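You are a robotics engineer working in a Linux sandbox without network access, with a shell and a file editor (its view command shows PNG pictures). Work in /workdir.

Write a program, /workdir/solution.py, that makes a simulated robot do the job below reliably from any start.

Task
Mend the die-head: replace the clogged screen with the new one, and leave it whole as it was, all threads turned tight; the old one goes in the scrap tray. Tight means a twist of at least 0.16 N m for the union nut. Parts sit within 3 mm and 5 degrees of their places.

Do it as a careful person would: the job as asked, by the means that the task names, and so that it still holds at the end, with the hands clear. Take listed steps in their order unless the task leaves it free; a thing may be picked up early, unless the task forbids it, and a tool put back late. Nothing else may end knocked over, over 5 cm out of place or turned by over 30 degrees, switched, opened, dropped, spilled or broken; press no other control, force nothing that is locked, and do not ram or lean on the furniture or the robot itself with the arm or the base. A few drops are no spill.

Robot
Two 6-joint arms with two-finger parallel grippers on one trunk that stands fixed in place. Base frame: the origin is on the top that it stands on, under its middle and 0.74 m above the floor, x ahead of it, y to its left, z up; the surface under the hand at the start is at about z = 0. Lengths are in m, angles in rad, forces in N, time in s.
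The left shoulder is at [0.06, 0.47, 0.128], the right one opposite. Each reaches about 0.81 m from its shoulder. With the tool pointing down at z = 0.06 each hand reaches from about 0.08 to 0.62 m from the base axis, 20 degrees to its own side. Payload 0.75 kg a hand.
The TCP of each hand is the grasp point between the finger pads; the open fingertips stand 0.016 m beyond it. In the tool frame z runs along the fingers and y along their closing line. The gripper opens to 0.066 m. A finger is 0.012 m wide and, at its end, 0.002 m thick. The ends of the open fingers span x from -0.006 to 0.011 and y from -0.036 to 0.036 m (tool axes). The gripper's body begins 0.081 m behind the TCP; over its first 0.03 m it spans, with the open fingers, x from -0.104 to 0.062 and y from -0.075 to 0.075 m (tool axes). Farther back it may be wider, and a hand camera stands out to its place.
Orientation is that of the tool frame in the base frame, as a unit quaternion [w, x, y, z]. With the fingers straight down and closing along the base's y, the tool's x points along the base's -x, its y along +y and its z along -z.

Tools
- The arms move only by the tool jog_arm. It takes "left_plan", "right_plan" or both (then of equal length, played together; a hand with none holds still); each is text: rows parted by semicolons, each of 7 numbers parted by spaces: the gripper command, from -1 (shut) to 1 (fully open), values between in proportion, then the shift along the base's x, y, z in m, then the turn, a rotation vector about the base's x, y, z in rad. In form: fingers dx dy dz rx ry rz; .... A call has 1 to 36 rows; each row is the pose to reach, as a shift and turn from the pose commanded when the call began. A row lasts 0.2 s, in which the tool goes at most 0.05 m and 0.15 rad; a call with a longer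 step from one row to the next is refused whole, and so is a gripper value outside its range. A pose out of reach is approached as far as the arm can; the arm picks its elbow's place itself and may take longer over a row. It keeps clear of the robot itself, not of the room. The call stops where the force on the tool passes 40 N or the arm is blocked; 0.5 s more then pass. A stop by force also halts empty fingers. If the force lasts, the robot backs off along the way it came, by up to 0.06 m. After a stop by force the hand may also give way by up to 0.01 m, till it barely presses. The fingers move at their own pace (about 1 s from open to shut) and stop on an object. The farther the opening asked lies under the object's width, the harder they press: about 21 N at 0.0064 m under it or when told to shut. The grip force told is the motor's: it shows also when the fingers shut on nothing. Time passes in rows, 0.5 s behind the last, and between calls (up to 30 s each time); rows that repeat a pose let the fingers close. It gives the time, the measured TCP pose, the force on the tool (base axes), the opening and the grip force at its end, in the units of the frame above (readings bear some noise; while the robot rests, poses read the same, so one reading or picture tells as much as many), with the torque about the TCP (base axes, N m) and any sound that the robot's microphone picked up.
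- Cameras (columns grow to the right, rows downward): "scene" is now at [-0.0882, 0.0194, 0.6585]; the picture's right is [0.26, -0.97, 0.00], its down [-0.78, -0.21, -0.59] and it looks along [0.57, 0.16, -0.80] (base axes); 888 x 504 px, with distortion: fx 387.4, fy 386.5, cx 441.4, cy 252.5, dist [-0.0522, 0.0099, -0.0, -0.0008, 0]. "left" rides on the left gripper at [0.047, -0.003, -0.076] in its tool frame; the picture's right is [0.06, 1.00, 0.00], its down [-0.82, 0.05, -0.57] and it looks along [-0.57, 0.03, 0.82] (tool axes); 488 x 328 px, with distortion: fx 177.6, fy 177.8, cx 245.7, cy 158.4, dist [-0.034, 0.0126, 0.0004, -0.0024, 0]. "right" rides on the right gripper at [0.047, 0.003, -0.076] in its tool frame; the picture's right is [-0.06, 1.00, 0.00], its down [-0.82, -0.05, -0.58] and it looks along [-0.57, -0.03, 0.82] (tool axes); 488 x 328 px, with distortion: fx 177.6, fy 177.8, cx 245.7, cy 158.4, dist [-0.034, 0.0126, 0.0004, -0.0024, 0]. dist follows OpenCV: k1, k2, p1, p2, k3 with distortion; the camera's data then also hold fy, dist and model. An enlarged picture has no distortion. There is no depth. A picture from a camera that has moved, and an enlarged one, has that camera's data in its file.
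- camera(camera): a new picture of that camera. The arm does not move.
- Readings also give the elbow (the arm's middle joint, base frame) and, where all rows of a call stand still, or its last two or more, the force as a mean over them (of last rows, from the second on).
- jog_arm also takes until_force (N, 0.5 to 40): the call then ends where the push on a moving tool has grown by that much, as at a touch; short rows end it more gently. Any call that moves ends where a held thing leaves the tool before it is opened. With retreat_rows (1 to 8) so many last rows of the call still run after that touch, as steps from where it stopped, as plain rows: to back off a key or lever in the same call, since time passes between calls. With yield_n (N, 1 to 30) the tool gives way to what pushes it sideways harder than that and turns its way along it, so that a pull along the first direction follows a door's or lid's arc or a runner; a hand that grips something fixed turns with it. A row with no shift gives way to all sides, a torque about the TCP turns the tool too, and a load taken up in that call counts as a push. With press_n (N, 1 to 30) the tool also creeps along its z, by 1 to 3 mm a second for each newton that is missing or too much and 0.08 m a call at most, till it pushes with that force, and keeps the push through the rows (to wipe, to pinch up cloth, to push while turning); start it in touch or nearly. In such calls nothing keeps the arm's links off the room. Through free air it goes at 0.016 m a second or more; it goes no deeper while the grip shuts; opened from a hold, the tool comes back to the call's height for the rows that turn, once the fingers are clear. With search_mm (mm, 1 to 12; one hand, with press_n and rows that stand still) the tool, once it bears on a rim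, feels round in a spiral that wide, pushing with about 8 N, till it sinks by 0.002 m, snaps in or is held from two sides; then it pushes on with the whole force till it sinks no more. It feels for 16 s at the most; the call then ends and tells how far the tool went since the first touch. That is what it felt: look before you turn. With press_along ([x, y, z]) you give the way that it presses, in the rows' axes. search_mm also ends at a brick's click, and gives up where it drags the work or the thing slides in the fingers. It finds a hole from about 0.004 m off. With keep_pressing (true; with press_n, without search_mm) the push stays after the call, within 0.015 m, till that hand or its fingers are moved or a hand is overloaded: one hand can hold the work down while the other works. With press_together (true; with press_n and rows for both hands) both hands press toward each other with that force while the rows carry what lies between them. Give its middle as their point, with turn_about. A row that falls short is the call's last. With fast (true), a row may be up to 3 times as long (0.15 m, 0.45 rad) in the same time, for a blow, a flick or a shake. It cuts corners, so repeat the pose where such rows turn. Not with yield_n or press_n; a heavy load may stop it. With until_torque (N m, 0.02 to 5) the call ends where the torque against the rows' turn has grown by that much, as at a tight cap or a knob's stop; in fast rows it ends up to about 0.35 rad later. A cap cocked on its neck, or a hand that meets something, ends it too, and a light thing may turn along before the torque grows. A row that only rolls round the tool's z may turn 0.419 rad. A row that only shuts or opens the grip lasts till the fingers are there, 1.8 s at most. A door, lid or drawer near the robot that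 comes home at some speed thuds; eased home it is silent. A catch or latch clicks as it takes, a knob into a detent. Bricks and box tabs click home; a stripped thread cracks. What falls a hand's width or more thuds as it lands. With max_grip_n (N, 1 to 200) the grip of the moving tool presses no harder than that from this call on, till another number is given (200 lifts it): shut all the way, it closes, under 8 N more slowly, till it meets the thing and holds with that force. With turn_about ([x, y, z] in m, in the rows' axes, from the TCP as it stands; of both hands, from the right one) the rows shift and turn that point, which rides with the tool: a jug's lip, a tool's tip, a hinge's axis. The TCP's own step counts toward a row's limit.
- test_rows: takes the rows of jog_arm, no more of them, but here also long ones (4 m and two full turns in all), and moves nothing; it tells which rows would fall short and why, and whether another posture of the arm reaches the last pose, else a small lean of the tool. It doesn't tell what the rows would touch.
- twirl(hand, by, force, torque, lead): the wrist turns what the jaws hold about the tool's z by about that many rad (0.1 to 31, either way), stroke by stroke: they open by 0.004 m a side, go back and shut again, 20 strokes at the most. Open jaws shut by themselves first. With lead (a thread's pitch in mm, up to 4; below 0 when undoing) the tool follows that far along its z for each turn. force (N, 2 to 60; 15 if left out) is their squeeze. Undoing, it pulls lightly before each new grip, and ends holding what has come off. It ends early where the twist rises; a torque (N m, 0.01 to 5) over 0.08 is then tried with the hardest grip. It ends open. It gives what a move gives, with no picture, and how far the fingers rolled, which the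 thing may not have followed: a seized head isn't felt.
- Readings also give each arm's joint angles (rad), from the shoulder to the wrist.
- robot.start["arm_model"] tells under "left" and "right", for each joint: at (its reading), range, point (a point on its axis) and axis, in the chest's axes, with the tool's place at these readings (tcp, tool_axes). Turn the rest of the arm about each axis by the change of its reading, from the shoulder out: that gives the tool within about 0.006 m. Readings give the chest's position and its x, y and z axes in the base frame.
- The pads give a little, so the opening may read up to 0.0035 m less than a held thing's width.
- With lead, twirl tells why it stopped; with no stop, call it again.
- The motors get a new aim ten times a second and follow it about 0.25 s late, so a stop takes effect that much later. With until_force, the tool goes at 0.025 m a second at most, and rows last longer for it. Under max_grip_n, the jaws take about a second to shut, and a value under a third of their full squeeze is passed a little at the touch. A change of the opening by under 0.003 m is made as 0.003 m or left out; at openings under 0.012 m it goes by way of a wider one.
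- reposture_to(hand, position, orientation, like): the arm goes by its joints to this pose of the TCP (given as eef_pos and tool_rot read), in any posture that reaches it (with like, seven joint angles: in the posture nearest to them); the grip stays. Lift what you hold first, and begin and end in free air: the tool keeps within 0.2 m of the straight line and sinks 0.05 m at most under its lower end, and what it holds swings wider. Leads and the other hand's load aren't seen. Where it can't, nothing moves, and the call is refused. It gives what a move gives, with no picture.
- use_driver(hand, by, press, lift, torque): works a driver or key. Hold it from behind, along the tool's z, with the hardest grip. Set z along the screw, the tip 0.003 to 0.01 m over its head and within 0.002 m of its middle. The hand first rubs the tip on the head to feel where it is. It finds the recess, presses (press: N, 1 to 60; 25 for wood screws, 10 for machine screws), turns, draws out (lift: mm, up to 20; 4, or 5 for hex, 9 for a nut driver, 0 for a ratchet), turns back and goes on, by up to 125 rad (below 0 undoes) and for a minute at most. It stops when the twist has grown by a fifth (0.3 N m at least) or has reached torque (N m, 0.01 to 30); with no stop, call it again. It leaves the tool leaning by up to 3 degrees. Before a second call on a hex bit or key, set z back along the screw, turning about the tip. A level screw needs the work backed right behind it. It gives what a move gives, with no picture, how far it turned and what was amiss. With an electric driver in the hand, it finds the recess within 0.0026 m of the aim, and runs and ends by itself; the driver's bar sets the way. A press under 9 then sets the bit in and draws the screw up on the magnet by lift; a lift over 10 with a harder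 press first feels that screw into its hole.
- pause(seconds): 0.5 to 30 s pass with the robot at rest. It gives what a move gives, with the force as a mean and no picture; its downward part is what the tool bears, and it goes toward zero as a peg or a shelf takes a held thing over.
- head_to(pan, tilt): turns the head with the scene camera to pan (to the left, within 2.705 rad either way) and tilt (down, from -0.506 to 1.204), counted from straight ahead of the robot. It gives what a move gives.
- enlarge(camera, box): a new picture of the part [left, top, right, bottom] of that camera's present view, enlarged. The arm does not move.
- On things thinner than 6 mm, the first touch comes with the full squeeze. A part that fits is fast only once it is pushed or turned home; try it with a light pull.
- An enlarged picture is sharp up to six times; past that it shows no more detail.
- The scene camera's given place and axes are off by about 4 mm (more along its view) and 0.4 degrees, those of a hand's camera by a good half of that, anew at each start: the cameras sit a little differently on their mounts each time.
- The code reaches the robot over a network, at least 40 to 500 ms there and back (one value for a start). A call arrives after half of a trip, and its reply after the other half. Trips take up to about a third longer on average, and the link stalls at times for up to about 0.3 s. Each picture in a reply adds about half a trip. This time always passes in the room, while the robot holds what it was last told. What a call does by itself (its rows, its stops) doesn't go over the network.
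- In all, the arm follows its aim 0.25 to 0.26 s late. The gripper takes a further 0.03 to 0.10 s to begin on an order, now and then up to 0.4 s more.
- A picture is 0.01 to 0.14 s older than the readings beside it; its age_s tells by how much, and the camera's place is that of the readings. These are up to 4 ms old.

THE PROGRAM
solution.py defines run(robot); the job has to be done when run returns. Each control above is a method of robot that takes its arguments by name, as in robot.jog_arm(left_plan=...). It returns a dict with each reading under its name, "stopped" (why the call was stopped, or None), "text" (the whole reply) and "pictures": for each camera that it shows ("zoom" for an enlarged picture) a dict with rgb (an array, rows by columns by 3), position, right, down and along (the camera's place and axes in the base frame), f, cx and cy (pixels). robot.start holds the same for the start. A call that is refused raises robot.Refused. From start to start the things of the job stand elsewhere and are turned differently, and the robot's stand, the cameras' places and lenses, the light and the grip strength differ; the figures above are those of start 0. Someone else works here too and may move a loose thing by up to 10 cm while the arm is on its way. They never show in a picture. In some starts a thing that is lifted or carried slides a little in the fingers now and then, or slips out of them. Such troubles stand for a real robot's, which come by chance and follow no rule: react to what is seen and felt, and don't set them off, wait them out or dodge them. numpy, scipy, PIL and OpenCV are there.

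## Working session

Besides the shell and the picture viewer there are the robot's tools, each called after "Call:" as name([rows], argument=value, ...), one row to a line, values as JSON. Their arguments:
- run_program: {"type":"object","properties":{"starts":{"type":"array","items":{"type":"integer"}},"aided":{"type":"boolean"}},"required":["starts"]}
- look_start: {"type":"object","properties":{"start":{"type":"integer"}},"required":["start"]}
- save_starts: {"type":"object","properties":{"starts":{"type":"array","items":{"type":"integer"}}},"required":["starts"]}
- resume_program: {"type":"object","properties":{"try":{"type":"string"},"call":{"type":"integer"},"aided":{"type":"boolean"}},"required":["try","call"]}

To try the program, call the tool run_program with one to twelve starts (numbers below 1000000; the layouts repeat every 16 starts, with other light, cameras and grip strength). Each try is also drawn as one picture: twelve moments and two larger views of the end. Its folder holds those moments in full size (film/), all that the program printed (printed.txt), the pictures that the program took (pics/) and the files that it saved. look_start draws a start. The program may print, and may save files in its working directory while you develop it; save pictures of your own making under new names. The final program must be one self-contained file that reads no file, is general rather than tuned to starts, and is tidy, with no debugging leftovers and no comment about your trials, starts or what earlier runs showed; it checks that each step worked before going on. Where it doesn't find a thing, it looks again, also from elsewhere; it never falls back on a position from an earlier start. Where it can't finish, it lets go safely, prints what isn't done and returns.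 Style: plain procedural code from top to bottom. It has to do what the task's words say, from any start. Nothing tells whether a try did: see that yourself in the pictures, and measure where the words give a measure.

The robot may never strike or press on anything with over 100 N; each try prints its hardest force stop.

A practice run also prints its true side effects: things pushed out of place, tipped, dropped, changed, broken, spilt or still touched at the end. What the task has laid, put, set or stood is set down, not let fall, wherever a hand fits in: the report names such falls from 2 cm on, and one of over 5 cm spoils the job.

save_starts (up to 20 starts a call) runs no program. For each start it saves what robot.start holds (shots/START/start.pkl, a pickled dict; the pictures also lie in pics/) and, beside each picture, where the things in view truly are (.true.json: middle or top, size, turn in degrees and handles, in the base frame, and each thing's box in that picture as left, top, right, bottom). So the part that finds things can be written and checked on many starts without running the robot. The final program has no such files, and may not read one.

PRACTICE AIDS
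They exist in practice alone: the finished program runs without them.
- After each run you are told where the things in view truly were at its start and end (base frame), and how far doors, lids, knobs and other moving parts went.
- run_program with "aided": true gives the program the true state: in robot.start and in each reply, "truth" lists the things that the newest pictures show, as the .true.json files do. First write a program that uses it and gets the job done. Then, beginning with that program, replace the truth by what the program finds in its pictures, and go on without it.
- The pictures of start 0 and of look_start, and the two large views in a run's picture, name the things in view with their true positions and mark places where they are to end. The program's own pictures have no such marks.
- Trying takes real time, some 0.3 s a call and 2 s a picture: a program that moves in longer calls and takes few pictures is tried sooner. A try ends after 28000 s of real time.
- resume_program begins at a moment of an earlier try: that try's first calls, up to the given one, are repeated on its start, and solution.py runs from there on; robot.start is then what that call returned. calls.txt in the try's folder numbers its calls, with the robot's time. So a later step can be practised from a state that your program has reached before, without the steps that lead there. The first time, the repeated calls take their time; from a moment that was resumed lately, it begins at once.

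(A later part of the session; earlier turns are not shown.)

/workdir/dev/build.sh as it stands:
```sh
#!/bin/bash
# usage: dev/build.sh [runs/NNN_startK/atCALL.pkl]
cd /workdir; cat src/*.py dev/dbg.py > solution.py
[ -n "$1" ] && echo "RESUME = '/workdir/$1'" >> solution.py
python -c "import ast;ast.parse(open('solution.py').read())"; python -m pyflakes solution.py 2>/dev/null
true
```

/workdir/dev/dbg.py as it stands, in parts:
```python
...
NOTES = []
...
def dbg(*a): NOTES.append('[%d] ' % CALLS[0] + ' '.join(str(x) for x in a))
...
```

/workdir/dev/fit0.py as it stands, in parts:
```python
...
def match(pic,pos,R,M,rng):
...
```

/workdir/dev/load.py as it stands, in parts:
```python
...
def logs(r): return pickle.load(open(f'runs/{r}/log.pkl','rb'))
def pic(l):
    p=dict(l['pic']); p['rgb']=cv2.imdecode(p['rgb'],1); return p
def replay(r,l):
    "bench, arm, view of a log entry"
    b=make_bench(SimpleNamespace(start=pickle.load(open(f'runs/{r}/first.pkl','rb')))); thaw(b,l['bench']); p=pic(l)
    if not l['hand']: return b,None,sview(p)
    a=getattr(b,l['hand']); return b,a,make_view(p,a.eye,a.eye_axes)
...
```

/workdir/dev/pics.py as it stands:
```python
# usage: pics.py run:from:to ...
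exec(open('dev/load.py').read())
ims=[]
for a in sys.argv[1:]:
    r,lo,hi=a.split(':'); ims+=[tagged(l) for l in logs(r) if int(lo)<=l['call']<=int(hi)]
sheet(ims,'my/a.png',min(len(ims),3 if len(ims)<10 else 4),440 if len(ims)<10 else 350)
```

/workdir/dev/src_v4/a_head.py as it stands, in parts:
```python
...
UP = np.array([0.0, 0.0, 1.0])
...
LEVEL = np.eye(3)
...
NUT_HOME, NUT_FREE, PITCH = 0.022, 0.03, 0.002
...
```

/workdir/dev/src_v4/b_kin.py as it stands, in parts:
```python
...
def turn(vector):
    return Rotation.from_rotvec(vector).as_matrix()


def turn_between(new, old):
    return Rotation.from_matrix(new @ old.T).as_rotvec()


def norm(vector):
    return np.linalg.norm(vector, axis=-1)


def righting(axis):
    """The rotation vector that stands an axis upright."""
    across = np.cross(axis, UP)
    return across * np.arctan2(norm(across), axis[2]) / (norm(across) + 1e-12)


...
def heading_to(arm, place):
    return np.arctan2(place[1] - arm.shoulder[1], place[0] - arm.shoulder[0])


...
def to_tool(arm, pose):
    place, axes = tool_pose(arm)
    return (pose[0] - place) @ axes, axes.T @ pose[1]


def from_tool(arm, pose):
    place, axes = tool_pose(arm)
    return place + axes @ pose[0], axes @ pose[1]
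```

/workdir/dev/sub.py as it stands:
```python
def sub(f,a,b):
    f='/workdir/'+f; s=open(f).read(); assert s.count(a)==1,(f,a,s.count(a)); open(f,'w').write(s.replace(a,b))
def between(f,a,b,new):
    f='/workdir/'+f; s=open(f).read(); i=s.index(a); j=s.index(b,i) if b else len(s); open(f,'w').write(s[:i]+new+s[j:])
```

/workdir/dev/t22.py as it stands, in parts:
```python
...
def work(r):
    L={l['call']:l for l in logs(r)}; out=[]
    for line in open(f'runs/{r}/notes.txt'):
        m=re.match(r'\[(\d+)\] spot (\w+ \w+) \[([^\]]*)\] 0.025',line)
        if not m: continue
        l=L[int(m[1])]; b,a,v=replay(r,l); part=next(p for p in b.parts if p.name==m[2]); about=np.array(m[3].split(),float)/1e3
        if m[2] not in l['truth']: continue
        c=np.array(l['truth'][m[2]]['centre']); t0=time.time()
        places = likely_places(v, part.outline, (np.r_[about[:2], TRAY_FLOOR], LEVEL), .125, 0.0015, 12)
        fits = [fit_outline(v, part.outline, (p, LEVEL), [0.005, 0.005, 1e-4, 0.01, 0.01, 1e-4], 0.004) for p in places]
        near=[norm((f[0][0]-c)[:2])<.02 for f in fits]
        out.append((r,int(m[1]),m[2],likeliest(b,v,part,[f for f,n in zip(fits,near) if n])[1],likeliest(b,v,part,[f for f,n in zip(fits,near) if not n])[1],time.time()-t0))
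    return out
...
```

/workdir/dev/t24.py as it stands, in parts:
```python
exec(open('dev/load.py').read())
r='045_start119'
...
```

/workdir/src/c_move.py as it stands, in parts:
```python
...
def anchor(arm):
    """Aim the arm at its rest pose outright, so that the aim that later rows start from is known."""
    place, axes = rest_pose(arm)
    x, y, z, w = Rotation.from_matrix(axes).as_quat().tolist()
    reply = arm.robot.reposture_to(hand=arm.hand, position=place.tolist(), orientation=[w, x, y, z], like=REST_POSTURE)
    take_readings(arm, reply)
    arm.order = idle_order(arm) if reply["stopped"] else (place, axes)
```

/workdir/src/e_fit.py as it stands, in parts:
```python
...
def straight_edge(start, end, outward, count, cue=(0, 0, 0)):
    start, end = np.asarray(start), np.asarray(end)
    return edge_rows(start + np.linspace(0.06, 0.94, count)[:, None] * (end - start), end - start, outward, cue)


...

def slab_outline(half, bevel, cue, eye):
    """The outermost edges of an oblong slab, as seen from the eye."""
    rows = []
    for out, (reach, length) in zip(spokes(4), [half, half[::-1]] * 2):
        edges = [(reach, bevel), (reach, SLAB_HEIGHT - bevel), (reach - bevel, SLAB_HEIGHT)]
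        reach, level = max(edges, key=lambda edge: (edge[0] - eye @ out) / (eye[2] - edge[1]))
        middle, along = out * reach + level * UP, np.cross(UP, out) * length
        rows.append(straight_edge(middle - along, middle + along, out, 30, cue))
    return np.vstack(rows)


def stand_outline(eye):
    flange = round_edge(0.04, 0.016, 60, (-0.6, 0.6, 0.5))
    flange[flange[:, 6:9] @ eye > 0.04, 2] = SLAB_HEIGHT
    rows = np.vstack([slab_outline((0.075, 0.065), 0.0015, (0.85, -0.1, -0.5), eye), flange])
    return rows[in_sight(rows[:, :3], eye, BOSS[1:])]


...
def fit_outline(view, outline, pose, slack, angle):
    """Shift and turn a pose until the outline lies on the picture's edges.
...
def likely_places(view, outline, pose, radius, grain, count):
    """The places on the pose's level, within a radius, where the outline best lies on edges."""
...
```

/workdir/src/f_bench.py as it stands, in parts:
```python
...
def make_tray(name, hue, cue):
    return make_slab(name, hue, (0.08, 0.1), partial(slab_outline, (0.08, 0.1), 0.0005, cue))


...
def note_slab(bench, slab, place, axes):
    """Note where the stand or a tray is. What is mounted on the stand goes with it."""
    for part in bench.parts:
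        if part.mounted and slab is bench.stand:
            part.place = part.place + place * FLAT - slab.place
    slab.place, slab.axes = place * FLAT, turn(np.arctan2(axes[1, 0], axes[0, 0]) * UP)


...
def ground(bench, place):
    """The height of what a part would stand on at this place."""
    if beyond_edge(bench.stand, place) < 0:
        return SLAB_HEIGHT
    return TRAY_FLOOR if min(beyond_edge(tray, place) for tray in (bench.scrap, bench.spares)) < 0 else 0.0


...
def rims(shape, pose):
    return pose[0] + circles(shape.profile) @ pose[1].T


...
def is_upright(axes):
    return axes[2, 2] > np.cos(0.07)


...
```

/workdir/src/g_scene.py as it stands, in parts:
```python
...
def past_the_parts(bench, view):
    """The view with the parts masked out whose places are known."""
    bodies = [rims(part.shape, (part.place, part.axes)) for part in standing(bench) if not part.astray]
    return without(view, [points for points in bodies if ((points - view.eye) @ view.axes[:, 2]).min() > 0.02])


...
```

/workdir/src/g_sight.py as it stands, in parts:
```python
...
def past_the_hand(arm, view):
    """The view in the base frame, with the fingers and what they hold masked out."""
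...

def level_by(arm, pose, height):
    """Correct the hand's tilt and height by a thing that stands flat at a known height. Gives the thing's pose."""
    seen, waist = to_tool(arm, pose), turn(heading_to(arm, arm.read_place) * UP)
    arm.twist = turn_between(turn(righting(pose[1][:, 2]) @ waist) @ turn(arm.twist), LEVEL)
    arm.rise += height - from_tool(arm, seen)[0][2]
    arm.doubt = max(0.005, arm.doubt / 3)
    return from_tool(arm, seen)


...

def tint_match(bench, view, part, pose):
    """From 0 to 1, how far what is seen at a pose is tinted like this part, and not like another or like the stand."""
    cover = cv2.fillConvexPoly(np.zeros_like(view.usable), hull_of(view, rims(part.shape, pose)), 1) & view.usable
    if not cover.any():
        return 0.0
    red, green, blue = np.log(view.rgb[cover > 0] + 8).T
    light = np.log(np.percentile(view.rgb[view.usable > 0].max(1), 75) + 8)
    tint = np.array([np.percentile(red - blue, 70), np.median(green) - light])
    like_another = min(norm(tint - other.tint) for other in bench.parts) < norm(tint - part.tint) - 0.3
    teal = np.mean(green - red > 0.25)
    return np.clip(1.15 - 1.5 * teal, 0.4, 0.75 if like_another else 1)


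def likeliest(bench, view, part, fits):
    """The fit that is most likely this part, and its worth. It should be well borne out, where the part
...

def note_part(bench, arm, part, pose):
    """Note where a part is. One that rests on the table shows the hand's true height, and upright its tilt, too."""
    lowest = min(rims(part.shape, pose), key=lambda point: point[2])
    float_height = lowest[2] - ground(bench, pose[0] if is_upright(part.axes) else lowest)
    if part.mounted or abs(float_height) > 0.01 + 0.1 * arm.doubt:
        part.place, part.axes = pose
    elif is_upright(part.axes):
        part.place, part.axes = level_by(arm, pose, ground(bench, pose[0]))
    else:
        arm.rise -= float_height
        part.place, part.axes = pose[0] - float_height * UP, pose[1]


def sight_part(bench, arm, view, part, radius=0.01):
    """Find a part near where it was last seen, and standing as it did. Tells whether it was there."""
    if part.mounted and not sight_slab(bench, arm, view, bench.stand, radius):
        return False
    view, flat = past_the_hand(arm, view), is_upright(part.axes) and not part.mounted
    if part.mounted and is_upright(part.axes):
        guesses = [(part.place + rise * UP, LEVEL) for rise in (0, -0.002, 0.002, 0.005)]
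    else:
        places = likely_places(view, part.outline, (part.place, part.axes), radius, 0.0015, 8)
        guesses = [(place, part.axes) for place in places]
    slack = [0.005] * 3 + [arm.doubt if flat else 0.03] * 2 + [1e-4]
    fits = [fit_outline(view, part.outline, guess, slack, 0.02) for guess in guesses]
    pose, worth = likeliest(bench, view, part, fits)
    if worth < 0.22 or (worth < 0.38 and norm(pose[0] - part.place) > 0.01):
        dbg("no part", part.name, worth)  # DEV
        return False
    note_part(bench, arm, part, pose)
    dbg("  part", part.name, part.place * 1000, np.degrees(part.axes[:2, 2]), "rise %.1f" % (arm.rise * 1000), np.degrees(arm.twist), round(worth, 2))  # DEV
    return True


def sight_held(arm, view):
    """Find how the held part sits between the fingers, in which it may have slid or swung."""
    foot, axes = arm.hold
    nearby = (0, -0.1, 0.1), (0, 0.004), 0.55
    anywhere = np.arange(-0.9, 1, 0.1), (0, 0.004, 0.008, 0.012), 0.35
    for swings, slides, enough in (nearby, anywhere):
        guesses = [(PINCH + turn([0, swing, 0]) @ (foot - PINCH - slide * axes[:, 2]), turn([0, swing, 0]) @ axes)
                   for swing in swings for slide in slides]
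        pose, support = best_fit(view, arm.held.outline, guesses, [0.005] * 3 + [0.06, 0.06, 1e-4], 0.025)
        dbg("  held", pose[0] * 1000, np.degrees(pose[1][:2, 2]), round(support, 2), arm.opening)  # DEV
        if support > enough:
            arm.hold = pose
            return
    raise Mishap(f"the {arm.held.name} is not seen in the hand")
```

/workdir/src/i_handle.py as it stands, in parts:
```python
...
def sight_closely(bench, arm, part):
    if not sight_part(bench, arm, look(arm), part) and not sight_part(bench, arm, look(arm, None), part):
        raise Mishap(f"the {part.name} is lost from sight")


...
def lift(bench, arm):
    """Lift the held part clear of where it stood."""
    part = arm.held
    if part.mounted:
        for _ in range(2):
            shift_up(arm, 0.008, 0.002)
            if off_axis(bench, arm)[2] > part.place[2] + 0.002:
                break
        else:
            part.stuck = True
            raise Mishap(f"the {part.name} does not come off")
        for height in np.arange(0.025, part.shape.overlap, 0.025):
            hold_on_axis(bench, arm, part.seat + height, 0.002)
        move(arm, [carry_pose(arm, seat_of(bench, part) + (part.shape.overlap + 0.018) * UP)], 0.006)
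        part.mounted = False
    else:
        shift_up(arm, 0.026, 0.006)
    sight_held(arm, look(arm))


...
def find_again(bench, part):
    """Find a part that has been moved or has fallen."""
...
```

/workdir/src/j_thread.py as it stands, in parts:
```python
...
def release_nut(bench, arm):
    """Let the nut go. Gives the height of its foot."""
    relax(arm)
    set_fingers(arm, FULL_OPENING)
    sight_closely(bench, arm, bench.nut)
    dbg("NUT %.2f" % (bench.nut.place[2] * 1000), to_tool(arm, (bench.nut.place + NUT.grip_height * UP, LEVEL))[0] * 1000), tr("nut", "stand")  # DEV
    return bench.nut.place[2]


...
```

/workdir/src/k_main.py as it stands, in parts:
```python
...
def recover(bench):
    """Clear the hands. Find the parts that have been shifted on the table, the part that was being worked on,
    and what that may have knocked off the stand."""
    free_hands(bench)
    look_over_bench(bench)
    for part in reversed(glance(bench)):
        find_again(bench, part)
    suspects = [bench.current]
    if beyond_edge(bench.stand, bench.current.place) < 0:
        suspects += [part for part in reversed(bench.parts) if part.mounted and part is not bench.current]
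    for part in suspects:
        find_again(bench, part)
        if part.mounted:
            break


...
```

View /workdir/my/a.png

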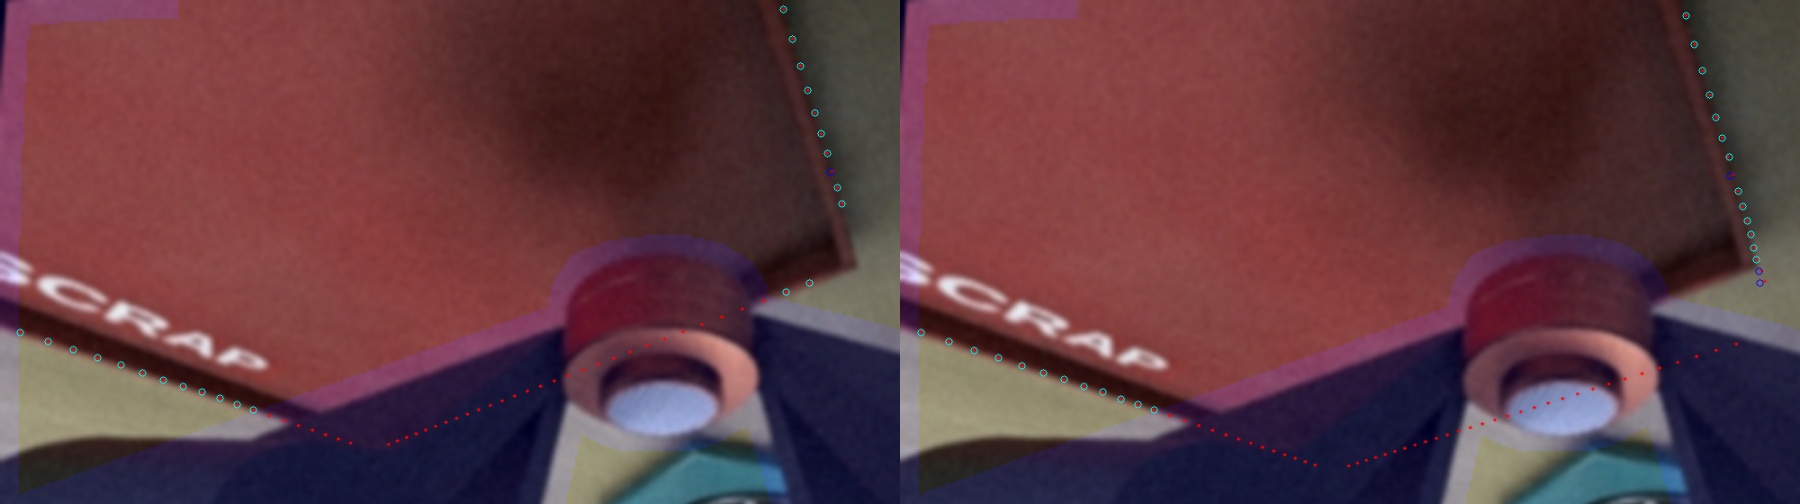

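```bash
cd /workdir && cat > dev/t25.py <<'EOF'
import re,glob,numpy as np,collections
W=collections.defaultdict(list); TW=[]; low=[]
for f in sorted(glob.glob('runs/0[34][0-9]_*/notes.txt')):
    if int(f[5:8])<33: continue
    L=open(f).read().split('\n'); tw=[];ri=[]
    for i,l in enumerate(L):
        m=re.match(r'\[(\d+)\]   (part|slab) ([a-z\- ]+) \[.*rise ([\-\d.]+) \[([^\]]*)\] ([\d.]+)',l)
        if m:
            W[m[2],m[3]].append(float(m[6])); tw.append(np.linalg.norm([float(x) for x in m[5].split()])); ri.append(float(m[4]))
            if m[2]=='part' and float(m[6])<.4: low.append((f[5:-10],l[:110]))
    if tw: print(f[5:-10],'twist %.1f'%max(tw),'rise %.1f %.1f'%(min(ri),max(ri)),end=' | ')
print()
for k,v in W.items(): print(k,len(v),np.percentile(v,[0,1,5,25,50]).round(2))
print(len(low))
for x in low[:70]: print(*x)
EOF
python dev/t25.py
```

```text
034_start100 twist 2.2 rise -0.3 2.2 | 035_start109 twist 0.7 rise -0.6 3.6 | 036_start100 twist 5.2 rise 0.1 6.1 | 036_start109 twist 1.6 rise -0.7 3.9 | 036_start14 twist 4.6 rise -4.0 6.0 | 036_start4 twist 3.7 rise -0.9 7.1 | 037_start14 twist 2.6 rise -2.4 4.6 | 040_start131 twist 4.4 rise 0.1 8.0 | 042_start120 twist 3.5 rise -1.6 3.3 | 042_start123 twist 3.6 rise -2.7 5.7 | 042_start125 twist 1.3 rise -0.3 3.1 | 042_start126 twist 4.5 rise -2.1 5.0 | 042_start129 twist 3.7 rise -0.4 10.0 | 042_start131 twist 4.0 rise 0.3 8.2 | 044_start114 twist 4.8 rise -1.5 4.9 | 044_start122 twist 2.7 rise -0.3 6.2 | 044_start127 twist 5.3 rise -1.3 4.5 | 045_start115 twist 3.6 rise -2.5 8.0 | 045_start117 twist 3.1 rise -1.3 5.4 | 045_start119 twist 17.3 rise -6.1 7.0 | 045_start121 twist 1.7 rise -0.2 6.1 | 045_start125 twist 1.3 rise -0.6 2.3 | 045_start131 twist 4.1 rise -10.1 13.5 | 
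('slab', 'die-head') 1862 [0.7  0.86 0.92 0.96 0.98]
('part', 'union nut') 1095 [0.3  0.41 0.44 0.5  0.6 ]
('part', 'strand die') 167 [0.72 0.73 0.76 0.83 1.01]
('part', 'new screen') 412 [0.27 0.32 0.6  0.68 0.72]
('slab', 'spares tray') 23 [0.97 0.97 0.97 0.98 1.  ]
('slab', 'scrap tray') 43 [0.68 0.74 0.83 0.96 1.  ]
('part', 'breaker plate') 194 [0.47 0.49 0.53 0.64 0.73]
('part', 'clogged screen') 163 [0.49 0.54 0.57 0.65 0.78]
15
036_start14 [261]   part union nut [310.1 388.3  63.2] [1.7 2.2] rise 5.6 [2.1 1.  0. ] 0.31
036_start14 [263]   part union nut [309.9 387.9  63. ] [1.3 1.9] rise 6.0 [2.1 1.  0. ] 0.3
042_start126 [489]   part union nut [479.2 269.9  24.1] [ 0.1 -0.2] rise 0.1 [ 1.4  1.6 -0. ] 0.39
042_start129 [14]   part new screen [ 613.3 -300.7    4. ] [0. 0.] rise 9.7 [ 1.4 -0.9  0. ] 0.28
042_start129 [17]   part new screen [ 616.5 -300.9    4. ] [-0. -0.] rise 10.0 [ 1.4 -0.9  0. ] 0.35
042_start129 [20]   part new screen [ 611.7 -293.8    4. ] [ 0. -0.] rise 6.7 [ 1.3 -0.9  0. ] 0.34
045_start117 [517]   part union nut [566.4 269.5  23.2] [-0.1 -0.1] rise 0.1 [ 1.5 -2.4 -0. ] 0.38
045_start119 [60]   part new screen [397.3 105.3   4. ] [-0. -0.] rise -3.3 [-1.8 -0.5 -0. ] 0.3
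045_start119 [91]   part new screen [433.  456.6   0. ] [-0.  0.] rise 1.1 [-13.6 -10.4  -0. ] 0.36
045_start131 [377]   part new screen [402.3 307.2 -11. ] [-0.9 -0.2] rise 2.5 [-0.4 -0.7  0. ] 0.3
045_start131 [379]   part new screen [404.6 303.3 -10.9] [-0.9 -0.3] rise 2.5 [-0.4 -0.7  0. ] 0.35
045_start131 [381]   part new screen [399.6 307.5 -10.8] [-0.9 -0.3] rise 2.5 [-0.4 -0.7  0. ] 0.32
045_start131 [383]   part new screen [399.2 306.7   0. ] [-0. -0.] rise 12.4 [-1.2 -0.1  0. ] 0.33
045_start131 [389]   part new screen [402.2 307.8   0. ] [-0.  0.] rise 13.1 [-1.1  0.   0. ] 0.27
045_start131 [395]   part new screen [406.  302.6   0. ] [ 0. -0.] rise 13.5 [-1.1  0.   0. ] 0.32
```

```bash
cd /workdir && awk -F'[][]' '$2>=8 && $2<=45' runs/042_start129/notes.txt | grep -v settle | cut -c1-200 | head -50; python dev/pics.py 042_start129:9:26
```

```text
[8] scene die-head [508.1 211.5 -11.1] 0.8
[8] scene scrap tray [585.4 -25.1  -8.9] 1.0
[8] scene spares tray [ 551.  -258.5  -11. ] 1.0
[9] spot new screen [ 540.1 -254.2    0. ] 0.025 None 0.0
[9] spot new screen [ 540.1 -254.2    0. ] 0.125 [ 608.  -287.1    4. ] 0.75
[9] ===== fetch_new_screen 0 t 12.0
[9] way new screen right 0.30000000000000004 -0.9 [400. -20.   0.] ease 27 False
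[10] travel right [ 607.8 -287.7   76.6] bow 0.00 top 212 room 25 edge 0
[12]   part new screen [ 607.  -293.2    4. ] [-0.  0.] rise 4.1 [0.8 0.1 0. ] 0.71
[12]   slab spares tray [ 538.5 -255.8    0. ] rise 9.3 [ 1.2 -0.4  0. ] 1.0
[14]   part new screen [ 613.3 -300.7    4. ] [0. 0.] rise 9.7 [ 1.4 -0.9  0. ] 0.28
[14]   aim [ 7.3 -6.5  0.6]
[16] no part new screen 0.0
[17]   part new screen [ 616.5 -300.9    4. ] [-0. -0.] rise 10.0 [ 1.4 -0.9  0. ] 0.35
[17]   aim [3.7 0.  0.8]
[19] no part new screen 0.0
[20]   part new screen [ 611.7 -293.8    4. ] [ 0. -0.] rise 6.7 [ 1.3 -0.9  0. ] 0.34
[20]   aim [-4.   6.4  4.9]
[22]   part new screen [ 611.4 -295.1    4. ] [ 0. -0.] rise 2.6 [ 1. -1.  0.] 0.41
[22]   aim [-0.1 -0.3  2.5]
[25]   part new screen [ 609.4 -292.     4. ] [-0.  0.] rise 0.2 [ 1.5 -0.8  0. ] 0.59
[25]   aim [-1.7  3.   2.8]
[31]   part new screen [ 609.  -291.9    4. ] [-0.  0.] rise -0.4 [ 2.  -0.5 -0. ] 0.71
[31]   aim [-1.2 -0.8  0.6]
[37]   part new screen [ 609.3 -291.8    4. ] [-0.  0.] rise -0.2 [ 2.3 -0.3 -0. ] 0.71
[37]   aim [ 1.1 -0.9  1.2]
[38] shut t 43.5 p [ 607.5 -290.8   31.5] F [17.6, 7.4, -0.3] open 0.0366 32.7
[38]     truth [('new screen', [0.608, -0.295, 0.015], -160.0, 0)]
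[40]   held [ 5.   0.  27.1] [-16.3  -0.5] 0.73 0.0366
[40] travel right [398.1 -22.2  53.4] bow 0.00 top 53 room 21 edge 80
[42]   held [ 5.  -0.  27.1] [-16.3  -0.4] 0.77 0.0366
[43]   down -6.9 [399.8 -19.7   5.2] [1.5, 2.3, 2.3]
[44]   down -7.0 [400.  -19.7   2.1] [0.4, 0.7, 2.8]
[45]   down -5.9 [400.4 -19.4   0.2] [-2.7, -2.5, 5.0]
```

View /workdir/my/a.png

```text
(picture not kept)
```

```bash
cd /workdir && cp -r src /tmp/src_045 && python - <<'EOF'
exec(open('dev/sub.py').read())
sub('src/e_fit.py', 'rows.append(straight_edge(middle - along, middle + along, out, 30, cue))', 'rows.append(straight_edge(middle - along, middle + along, out, count, cue))')
sub('src/e_fit.py', 'def slab_outline(half, bevel, cue, eye):', 'def slab_outline(half, bevel, count, cue, eye):')
sub('src/e_fit.py', 'slab_outline((0.075, 0.065), 0.0015, (0.85', 'slab_outline((0.075, 0.065), 0.0015, 30, (0.85')
sub('src/f_bench.py', 'partial(slab_outline, (0.08, 0.1), 0.0005, cue)', 'partial(slab_outline, (0.08, 0.1), 0.0005, 60, cue)')
between('src/g_sight.py', 'def level_by(', 'def tint_match(', '''def twist_shown(arm, axes):
    """The error of the hand's tilt, if a thing that is seen with these axes stands flat."""
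    waist = turn(heading_to(arm, arm.read_place) * UP)
    return turn_between(turn(righting(axes[:, 2]) @ waist) @ turn(arm.twist), LEVEL)


def level_by(arm, pose, height):
    """Correct the hand's tilt and height by a thing that stands flat at a known height. Gives the thing's pose."""
    seen = to_tool(arm, pose)
    arm.twist = twist_shown(arm, pose[1])
    arm.rise += height - from_tool(arm, seen)[0][2]
    arm.doubt = max(0.005, arm.doubt / 3)
    return from_tool(arm, seen)


def sight_slab(bench, arm, view, slab, radius=0.015):
    """Find the stand or a tray near where it was last seen. Tells whether it was there."""
    view = past_the_parts(bench, past_the_hand(arm, view))
    places = [slab.place, *likely_places(view, slab.outline, (slab.place, slab.axes), radius, 0.004, 3)]
    slack = [0.02, 0.02, 0.005, arm.doubt, arm.doubt, 0.1]
    fits = [fit_outline(view, slab.outline, (place, slab.axes), slack, 0.06) for place in places]
    pose, support = max(fits, key=lambda fit: fit[1] - 3 * norm(fit[0][0] - slab.place))
    if support < 0.65:
        dbg("no slab", slab.name, support)  # DEV
        return False
    note_slab(bench, slab, *(level_by(arm, pose, 0) if slab is bench.stand else pose))
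    dbg("  slab", slab.name, slab.place * 1000, "rise %.1f" % (arm.rise * 1000), np.degrees(arm.twist), round(support, 2))  # DEV
    return True


''')
between('src/g_sight.py', 'def note_part(', 'def sight_held(', '''def note_part(bench, arm, part, pose):
    """Note where a part is. One that rests on the table shows the hand's true height, and upright its tilt, too."""
    rim = rims(part.shape, pose)
    float_height = min((rim[:, 2].min() - ground(bench, point) for point in rim), key=abs)
    if part.mounted or float_height > 0.01 + 0.1 * arm.doubt:
        part.place, part.axes = pose
    elif is_upright(part.axes) and norm(twist_shown(arm, pose[1])) < 0.15:
        part.place, part.axes = level_by(arm, pose, ground(bench, pose[0]))
    else:
        arm.rise -= float_height
        part.place, part.axes = pose[0] - float_height * UP, pose[1]


def first_guesses(view, part, radius):
    """Sets of places at which to try a part, the likelier set first."""
    if part.mounted and is_upright(part.axes):
        yield [part.place + rise * UP for rise in (0, -0.002, 0.002, 0.005)]
    else:
        for rise in (0, 0.006, -0.006):
            yield likely_places(view, part.outline, (part.place + rise * UP, part.axes), radius, 0.0015, 8)


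def sight_part(bench, arm, view, part, radius=0.01):
    """Find a part near where it was last seen, and standing as it did. Tells whether it was there."""
    if part.mounted and not sight_slab(bench, arm, view, bench.stand, radius):
        return False
    view, flat = past_the_hand(arm, view), is_upright(part.axes) and not part.mounted
    slack, fits = [0.005] * 3 + [arm.doubt if flat else 0.03] * 2 + [1e-4], []
    for places in first_guesses(view, part, radius):
        fits += [fit_outline(view, part.outline, (place, part.axes), slack, 0.02) for place in places]
        pose, worth = likeliest(bench, view, part, fits)
        if worth > 0.5:
            break
    if worth < 0.22 or (worth < 0.37 and (part is not bench.nut or norm(pose[0] - part.place) > 0.01)):
        dbg("no part", part.name, worth)  # DEV
        return False
    note_part(bench, arm, part, pose)
    dbg("  part", part.name, part.place * 1000, np.degrees(part.axes[:2, 2]), "rise %.1f" % (arm.rise * 1000), np.degrees(arm.twist), round(worth, 2))  # DEV
    return True


''')
sub('src/c_move.py', '''    """Aim the arm at its rest pose outright, so that the aim that later rows start from is known."""
''', '''    """Aim the arm at its rest pose outright, so that the aim that later rows start from is known.
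    The errors of its readings are then learnt afresh."""
    arm.rise, arm.twist, arm.doubt = 0.0, np.zeros(3), 0.1
''')
EOF
cat > dev/t26.py <<'EOF'
# replay logged part / tray sightings with the present code and compare with the notes
exec(open('dev/load.py').read())
import re
for r in sys.argv[1:]:
    r,*rng=r.split(':'); lo,hi=(int(x) for x in rng) if rng else (0,9999)
    N=open(f'runs/{r}/notes.txt').read().split('\n')
    for l in logs(r):
        if not l['hand'] or not lo<=l['call']<=hi: continue
        mine=[n for n in N if n.startswith('[%d] '%l['call'])]
        if any('rummage' in n for n in mine): continue
        for n in mine:
            m=re.match(r'\[\d+\] +(?:no )?(part|slab) ([a-z\- ]+) ',n)
            if not m or m[2]=='die-head' or (not rng and m[1]=='part'): continue
            b,a,v=replay(r,l); NOTES.clear(); thing=next(t for t in b.parts+b.slabs if t.name==m[2])
            if m[1]=='part': sight_part(b,a,v,thing,.045 if pic(l).get('dist') is not None else .01)
            else: sight_slab(b,a,v,thing,.04)
            print(r,n[:95],'\n       NOW',NOTES[-1][4:95],l['truth'].get(m[2],{}).get('centre'))
EOF
python dev/t26.py 045_start119:54:70 042_start129:12:25 045_start131:375:383
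```

```text
045_start119 [54]   slab scrap tray [454.5  70.1   0. ] rise 5.0 [-1.8 -0.5 -0. ] 0.83 
       NOW   slab scrap tray [453.4  49.8  -0. ] rise 3.5 [-1.8 -0.5 -0. ] 0.94 [0.45, 0.043, 0.006]
045_start119 [60]   part new screen [397.3 105.3   4. ] [-0. -0.] rise -3.3 [-1.8 -0.5 -0. ] 0.3 
       NOW no part new screen 0.33383132758985967 [0.395, 0.114, 0.02]
045_start119 [66]   part new screen [392.7  90.    4. ] [-0. -0.] rise -6.1 [-13.4 -10.1   0. ] 0.76 
       NOW   part new screen [396.2 109.4   9.4] [ -2.9 -16.2] rise 1.3 [0. 0. 0.] 0.76 [0.395, 0.114, 0.02]
045_start119 [66] no slab scrap tray 0.3493657451339915 
       NOW   slab scrap tray [448.5  35.2   0. ] rise 0.0 [0. 0. 0.] 1.0 [0.45, 0.043, 0.006]
045_start119 [68]   part new screen [391.5  94.8   4. ] [ 0. -0.] rise -0.5 [-13.6 -10.5  -0. ] 0.76 
       NOW   part new screen [391.4  95.1   4.1] [ 0.1 -0.4] rise -0.4 [-13.4 -10.1   0. ] 0.76 [0.395, 0.114, 0.02]
045_start119 [70]   part new screen [392.1  96.8   4. ] [-0. -0.] rise -1.5 [-13.6 -10.5  -0. ] 0.74 
       NOW   part new screen [392.1  96.8   4. ] [-0.  -0.1] rise -1.5 [-13.6 -10.5  -0. ] 0.74 [0.395, 0.114, 0.02]
042_start129 [12]   part new screen [ 607.  -293.2    4. ] [-0.  0.] rise 4.1 [0.8 0.1 0. ] 0.71 
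       NOW   part new screen [ 607.  -293.2    4. ] [-0.  0.] rise 4.1 [0.8 0.1 0. ] 0.71 [0.608, -0.293, 0.015]
042_start129 [12]   slab spares tray [ 538.5 -255.8    0. ] rise 9.3 [ 1.2 -0.4  0. ] 1.0 
       NOW   slab spares tray [ 538.3 -257.7   -0. ] rise 0.0 [0. 0. 0.] 1.0 [0.54, -0.261, 0.006]
042_start129 [14]   part new screen [ 613.3 -300.7    4. ] [0. 0.] rise 9.7 [ 1.4 -0.9  0. ] 0.28 
       NOW   part new screen [ 608.9 -291.9    4. ] [-0.  0.] rise -0.4 [ 2.3 -0.1 -0. ] 0.73 [0.608, -0.293, 0.015]
042_start129 [16] no part new screen 0.0 
       NOW   part new screen [ 609.3 -291.7    4. ] [-0.  0.] rise -0.7 [ 2.  -0.6 -0. ] 0.71 [0.608, -0.293, 0.015]
042_start129 [17]   part new screen [ 616.5 -300.9    4. ] [-0. -0.] rise 10.0 [ 1.4 -0.9  0. ] 0.35 
       NOW   part new screen [ 609.4 -292.1    4. ] [-0.  0.] rise 0.0 [ 1.7 -0.7  0. ] 0.75 [0.608, -0.293, 0.015]
042_start129 [19] no part new screen 0.0 
       NOW   part new screen [ 609.  -291.6    4. ] [-0.  0.] rise -0.4 [ 2.  -0.6 -0. ] 0.72 [0.608, -0.293, 0.015]
042_start129 [20]   part new screen [ 611.7 -293.8    4. ] [ 0. -0.] rise 6.7 [ 1.3 -0.9  0. ] 0.34 
       NOW   part new screen [ 609.2 -292.     4. ] [-0.  0.] rise 0.6 [ 1.7 -0.8  0. ] 0.72 [0.608, -0.293, 0.015]
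042_start129 [22]   part new screen [ 611.4 -295.1    4. ] [ 0. -0.] rise 2.6 [ 1. -1.  0.] 0.41 
       NOW   part new screen [ 609.2 -291.8    4. ] [-0.  0.] rise -0.3 [ 1.9 -0.6  0. ] 0.73 [0.608, -0.293, 0.015]
042_start129 [25]   part new screen [ 609.4 -292.     4. ] [-0.  0.] rise 0.2 [ 1.5 -0.8  0. ] 0.59 
       NOW   part new screen [ 609.4 -292.     4. ] [-0.  0.] rise 0.2 [ 1.5 -0.8  0. ] 0.59 [0.608, -0.293, 0.015]
045_start131 [375]   part new screen [396.8 307.8 -13.2] [-0.9 -0.3] rise -10.1 [-0.1 -0.7 -0. ] 0.71 
       NOW   part new screen [395.6 307.5   0. ] [-0. -0.] rise 3.1 [-0.7  0.1  0. ] 0.71 [0.397, 0.307, 0.011]
045_start131 [377]   part new screen [402.3 307.2 -11. ] [-0.9 -0.2] rise 2.5 [-0.4 -0.7  0. ] 0.3 
       NOW no part new screen 0.3423873474761649 [0.397, 0.307, 0.011]
045_start131 [379]   part new screen [404.6 303.3 -10.9] [-0.9 -0.3] rise 2.5 [-0.4 -0.7  0. ] 0.35 
       NOW   part new screen [396.4 307.6  -0. ] [-0. -0.] rise 1.8 [-0.9  0.1  0. ] 0.7 [0.397, 0.307, 0.011]
045_start131 [381]   part new screen [399.6 307.5 -10.8] [-0.9 -0.3] rise 2.5 [-0.4 -0.7  0. ] 0.32 
       NOW   part new screen [396.6 307.7   0. ] [-0. -0.] rise 1.7 [-0.9  0.   0. ] 0.68 [0.397, 0.307, 0.011]
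045_start131 [383]   part new screen [399.2 306.7   0. ] [-0. -0.] rise 12.4 [-1.2 -0.1  0. ] 0.33 
       NOW   part new screen [396.5 307.6   0. ] [-0. -0.] rise 1.8 [-0.9  0.   0. ] 0.67 [0.397, 0.307, 0.011]
```

```bash
cd /workdir && python - <<'EOF'
exec(open('dev/sub.py').read())
sub('src/e_fit.py', 'np.cross(UP, out) * length\n', 'np.cross(UP, out) * 1.09 * length\n')
sub('src/i_handle.py', '            part.stuck = True\n', '            part.stuck = part is bench.nut\n')
sub('src/k_main.py', '''    for part in suspects:
        find_again(bench, part)
''', '''    for part in suspects:
        if not part.stuck:
            find_again(bench, part)
''')
sub('src/j_thread.py', '''    sight_closely(bench, arm, bench.nut)
    dbg("NUT''', '''    sight_closely(bench, arm, bench.nut)
    bench.nut.stuck |= bench.nut.place[2] < NUT_FREE - 0.0015
    dbg("NUT''')
EOF
grep -n "stuck" src/*.py; python dev/t26.py 045_start119:54:54 045_start115 045_start117 045_start121 042_start125 | cut -c1-130
cat > dev/t27.py <<'EOF'
# stand sightings: now against the notes
exec(open('dev/load.py').read())
import re
D=[]
for r in sys.argv[1:]:
    N=open(f'runs/{r}/notes.txt').read().split('\n')
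    for l in logs(r)[::4]:
        mine=[n for n in N if n.startswith('[%d]   slab die-head'%l['call'])]
        if not l['hand'] or not mine: continue
        b,a,v=replay(r,l); NOTES.clear(); ok=sight_slab(b,a,v,b.stand,.03)
        old=np.array([float(x) for x in mine[0].split('[')[2].split(']')[0].split()])
        D.append([norm(old-b.stand.place*1000),float(NOTES[-1].split()[-1])-float(mine[0].split()[-1])])
print(len(D),np.percentile(D,[0,5,50,95,100],axis=0).T.round(2).tolist())
EOF
python dev/t27.py 045_start115 045_start117 042_start125
```

```text
src/f_bench.py:14:                           place=seat * UP, axes=LEVEL, mounted=True, stuck=False, astray=False)
src/f_bench.py:29:    bench.nut.place, bench.nut.stuck = NUT_HOME * UP, True
src/i_handle.py:155:            part.stuck = part is bench.nut
src/j_thread.py:41:    bench.nut.stuck |= bench.nut.place[2] < NUT_FREE - 0.0015
src/j_thread.py:76:            bench.nut.stuck = False
src/k_main.py:58:        if not part.stuck:
src/k_main.py:71:    if bench.nut.stuck and is_seated(bench, bench.nut):
045_start119 [54]   slab scrap tray [454.5  70.1   0. ] rise 5.0 [-1.8 -0.5 -0. ] 0.83 
       NOW   slab scrap tray [452.8  38.7  -0. ] rise 3.5 [-1.8 -0.5 -0. ] 0.98 [0.45, 0.043, 0.006]
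045_start115 [12]   slab spares tray [ 547.6 -232.7    0. ] rise 8.0 [ 2.2 -2.9  0. ] 1.0 
       NOW   slab spares tray [ 540.5 -248.2    0. ] rise 0.0 [0. 0. 0.] 0.76 [0.548, -0.233, 0.006]
045_start115 [45]   slab spares tray [ 546.6 -232.6    0. ] rise 7.8 [ 2.9 -1.7 -0. ] 1.0 
       NOW   slab spares tray [ 546.6 -232.9   -0. ] rise 4.9 [ 2.8 -1.6 -0. ] 1.0 [0.548, -0.233, 0.006]
045_start115 [69]   slab scrap tray [571.2  13.    0. ] rise 4.6 [ 0.1 -1.1  0. ] 1.0 
       NOW   slab scrap tray [568.8  15.5  -0. ] rise 0.0 [0. 0. 0.] 0.99 [0.568, 0.01, 0.006]
045_start115 [343]   slab scrap tray [568.1   5.8   0. ] rise 6.5 [ 0.6 -0.5 -0. ] 0.86 
       NOW   slab scrap tray [567.6   6.4  -0. ] rise 3.5 [ 0.6  0.  -0. ] 0.99 [0.568, 0.01, 0.006]
045_start115 [356]   slab scrap tray [569.5   9.7  -0. ] rise 5.1 [ 0.5 -0.7 -0. ] 1.0 
       NOW   slab scrap tray [569.5  10.2  -0. ] rise 3.3 [ 0.6 -0.4 -0. ] 0.97 [0.568, 0.01, 0.006]
045_start117 [12]   slab spares tray [ 485.2 -263.3    0. ] rise 5.4 [-1.6 -0.3 -0. ] 0.98 
       NOW   slab spares tray [ 483.2 -262.1   -0. ] rise 0.0 [0. 0. 0.] 0.98 [0.488, -0.257, 0.006]
045_start117 [37]   slab scrap tray [537.6  15.8   0. ] rise 0.1 [ 0.5 -2.7 -0. ] 1.0 
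       NOW   slab scrap tray [531.7  19.2  -0. ] rise 0.0 [0. 0. 0.] 1.0 [0.541, 0.013, 0.006]
045_start117 [298]   slab scrap tray [545.   19.3   0. ] rise 4.6 [ 0.3 -2.5 -0. ] 0.96 
       NOW   slab scrap tray [544.8  19.2  -0. ] rise 4.0 [ 0.4 -2.5 -0. ] 1.0 [0.541, 0.013, 0.006]
045_start121 [12]   slab spares tray [ 537.8 -274.6    0. ] rise 6.1 [-1.3 -0.8 -0. ] 0.98 
       NOW   slab spares tray [ 536.1 -273.2   -0. ] rise 0.0 [0. 0. 0.] 1.0 [0.535, -0.273, 0.006]
045_start121 [26]   slab scrap tray [496.9   7.7   0. ] rise 3.1 [-1.6 -0.1 -0. ] 1.0 
       NOW   slab scrap tray [496.9   7.8  -0. ] rise 2.6 [-1.5 -0.1 -0. ] 0.99 [0.496, 0.015, 0.006]
045_start121 [40]   slab scrap tray [497.2  15.8   0. ] rise 2.2 [-0.  -0.1 -0. ] 1.0 
       NOW   slab scrap tray [497.2  15.8  -0. ] rise 0.0 [0. 0. 0.] 0.99 [0.496, 0.015, 0.006]
045_start121 [282]   slab scrap tray [493.9  16.8   0. ] rise 5.0 [-0.1  0.3  0. ] 0.93 
       NOW   slab scrap tray [493.3  16.7  -0. ] rise 1.7 [-0.2  0.5  0. ] 0.99 [0.496, 0.015, 0.006]
045_start121 [301]   slab scrap tray [495.1  16.7  -0. ] rise 3.0 [ 0.1 -0.2  0. ] 1.0 
       NOW   slab scrap tray [494.7  16.8  -0. ] rise 1.2 [-0.1  0.2  0. ] 0.99 [0.496, 0.015, 0.006]
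042_start125 [13]   slab spares tray [  97.7 -181.7    0. ] rise 0.4 [-1.1 -0.6 -0. ] 0.99 
       NOW   slab spares tray [  99.2 -180.9   -0. ] rise 0.0 [0. 0. 0.] 0.99 [0.1, -0.18, 0.006]
042_start125 [245]   slab scrap tray [183.4  59.3   0. ] rise 0.8 [-0.1 -0.5  0. ] 1.0 
       NOW   slab scrap tray [183.3  59.4  -0. ] rise 0.7 [ 0.1 -0.2  0. ] 0.99 [0.183, 0.058, 0.006]
042_start125 [256]   slab scrap tray [175.3  60.2   0. ] rise 2.5 [-0.  -0.2  0. ] 1.0 
       NOW   slab scrap tray [175.4  60.3  -0. ] rise 0.1 [ 0.  -0.2  0. ] 0.99 [0.183, 0.058, 0.006]
73 [[0.0, 0.01, 0.05, 0.09, 0.12], [-0.05, -0.02, 0.0, 0.01, 0.02]]
```

```bash
cd /workdir && python dev/final.py && cp solution.py dev/solution_046.py && dev/build.sh && echo "SLIP.update(carry=.22, axis=.08, seed=7, most=5)" >> solution.py && tail -2 solution.py
```

```text
unused: set()
1761 lines; long: []
def toward(a, b, d): return a + (b - a) * FLAT / norm((b - a) * FLAT) * d
SLIP.update(carry=.22, axis=.08, seed=7, most=5)
```

Call:
run_program(starts=[119,131,116,118,124,128], aided=true)

```text
start 119: the simulator could not run this start; take another

start 131: the simulator could not run this start; take another

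start 116: the simulator could not run this start; take another

start 118: the simulator could not run this start; take another

start 124: the simulator could not run this start; take another

start 128: the simulator could not run this start; take another
```

```bash
cd /workdir && python -c "import solution; print(solution.run)" ; ls -t runs | head -8; df -h . | tail -1; du -sh runs
```

```text
<function run at 0x7ffab6a57060>
045_start131
045_start119
045_start115
045_start117
045_start121
045_start125
044_start127
044_start122
/dev/vda        252G   12G   70G  15% /
9.8G	runs
```

Call:
run_program(starts=[55,67], aided=true)

```text
start 55: the program ran to its end; ended at 1284 s after 765 calls; force stops 0; side effects: none; picture: runs/047_start55/film.png
truly, at the start (base frame, m): die head stand middle [0.464, 0.301, 0.02], turned 119.0 degrees; new screen middle [0.557, -0.224, 0.015], turned -93.0 degrees; strand die middle [0.464, 0.301, 0.083], turned 119.0 degrees; union nut middle [0.464, 0.301, 0.053], turned 119.0 degrees; scrap tray top [0.45, 0.043, 0.004], turned 87.0 degrees; die head leaflet middle [0.208, 0.106, 0.133], turned 86.0 degrees; scrap tray middle [0.45, 0.043, 0.006], turned 87.0 degrees; spares tray middle [0.494, -0.171, 0.006], turned 71.0 degrees
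truly, at the end (base frame, m): die head stand middle [0.464, 0.301, 0.02], turned 119.0 degrees; strand die middle [0.465, 0.301, 0.083], turned 126.0 degrees; union nut middle [0.464, 0.301, 0.053], turned 136.0 degrees; clogged screen middle [0.388, 0.011, 0.015], turned 30.0 degrees; scrap tray top [0.45, 0.044, 0.004], turned 87.0 degrees
Mishap: injected new screen
Mishap: injected union nut
Mishap: injected strand die
Mishap: injected clogged screen
Mishap: another part stands too near the new screen
Mishap: injected union nut
The new screen is in, the union nut is tight, and the clogged screen is in the scrap tray.
ENDED 765 t 1283.5

start 67: the program ran to its end; ended at 1636 s after 843 calls; force stops 0; side effects: none; picture: runs/047_start67/film.png
truly, at the start (base frame, m): die head stand middle [0.537, 0.226, 0.02], turned 112.0 degrees; new screen middle [0.627, -0.277, 0.015], turned -18.0 degrees; strand die middle [0.537, 0.226, 0.083], turned 112.0 degrees; union nut middle [0.537, 0.226, 0.053], turned 112.0 degrees; scrap tray top [0.568, 0.01, 0.004], turned -74.0 degrees; die head leaflet middle [0.201, 0.08, 0.133], turned 82.0 degrees; scrap tray middle [0.568, 0.01, 0.006], turned -74.0 degrees; spares tray middle [0.548, -0.233, 0.006], turned 96.0 degrees
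truly, at the end (base frame, m): die head stand middle [0.537, 0.227, 0.02], turned 112.0 degrees; strand die middle [0.538, 0.227, 0.083], turned -170.0 degrees; union nut middle [0.537, 0.227, 0.053], turned -48.0 degrees; clogged screen middle [0.536, -0.005, 0.015], turned -28.0 degrees; scrap tray top [0.568, 0.01, 0.004], turned -74.0 degrees; spares tray middle [0.548, -0.233, 0.006], turned 96.0 degrees
Mishap: injected union nut
Mishap: injected strand die
Mishap: injected clogged screen
Mishap: injected breaker plate
Mishap: injected strand die
The new screen is in, the union nut is tight, and the clogged screen is in the scrap tray.
ENDED 843 t 1635.4
```

```bash
cd /workdir && python dev/final.py && cmp solution.py dev/solution_046.py && grep -c -e DEV -e dbg -e SLIP solution.py
```

```text
unused: set()
1761 lines; long: []
0
```

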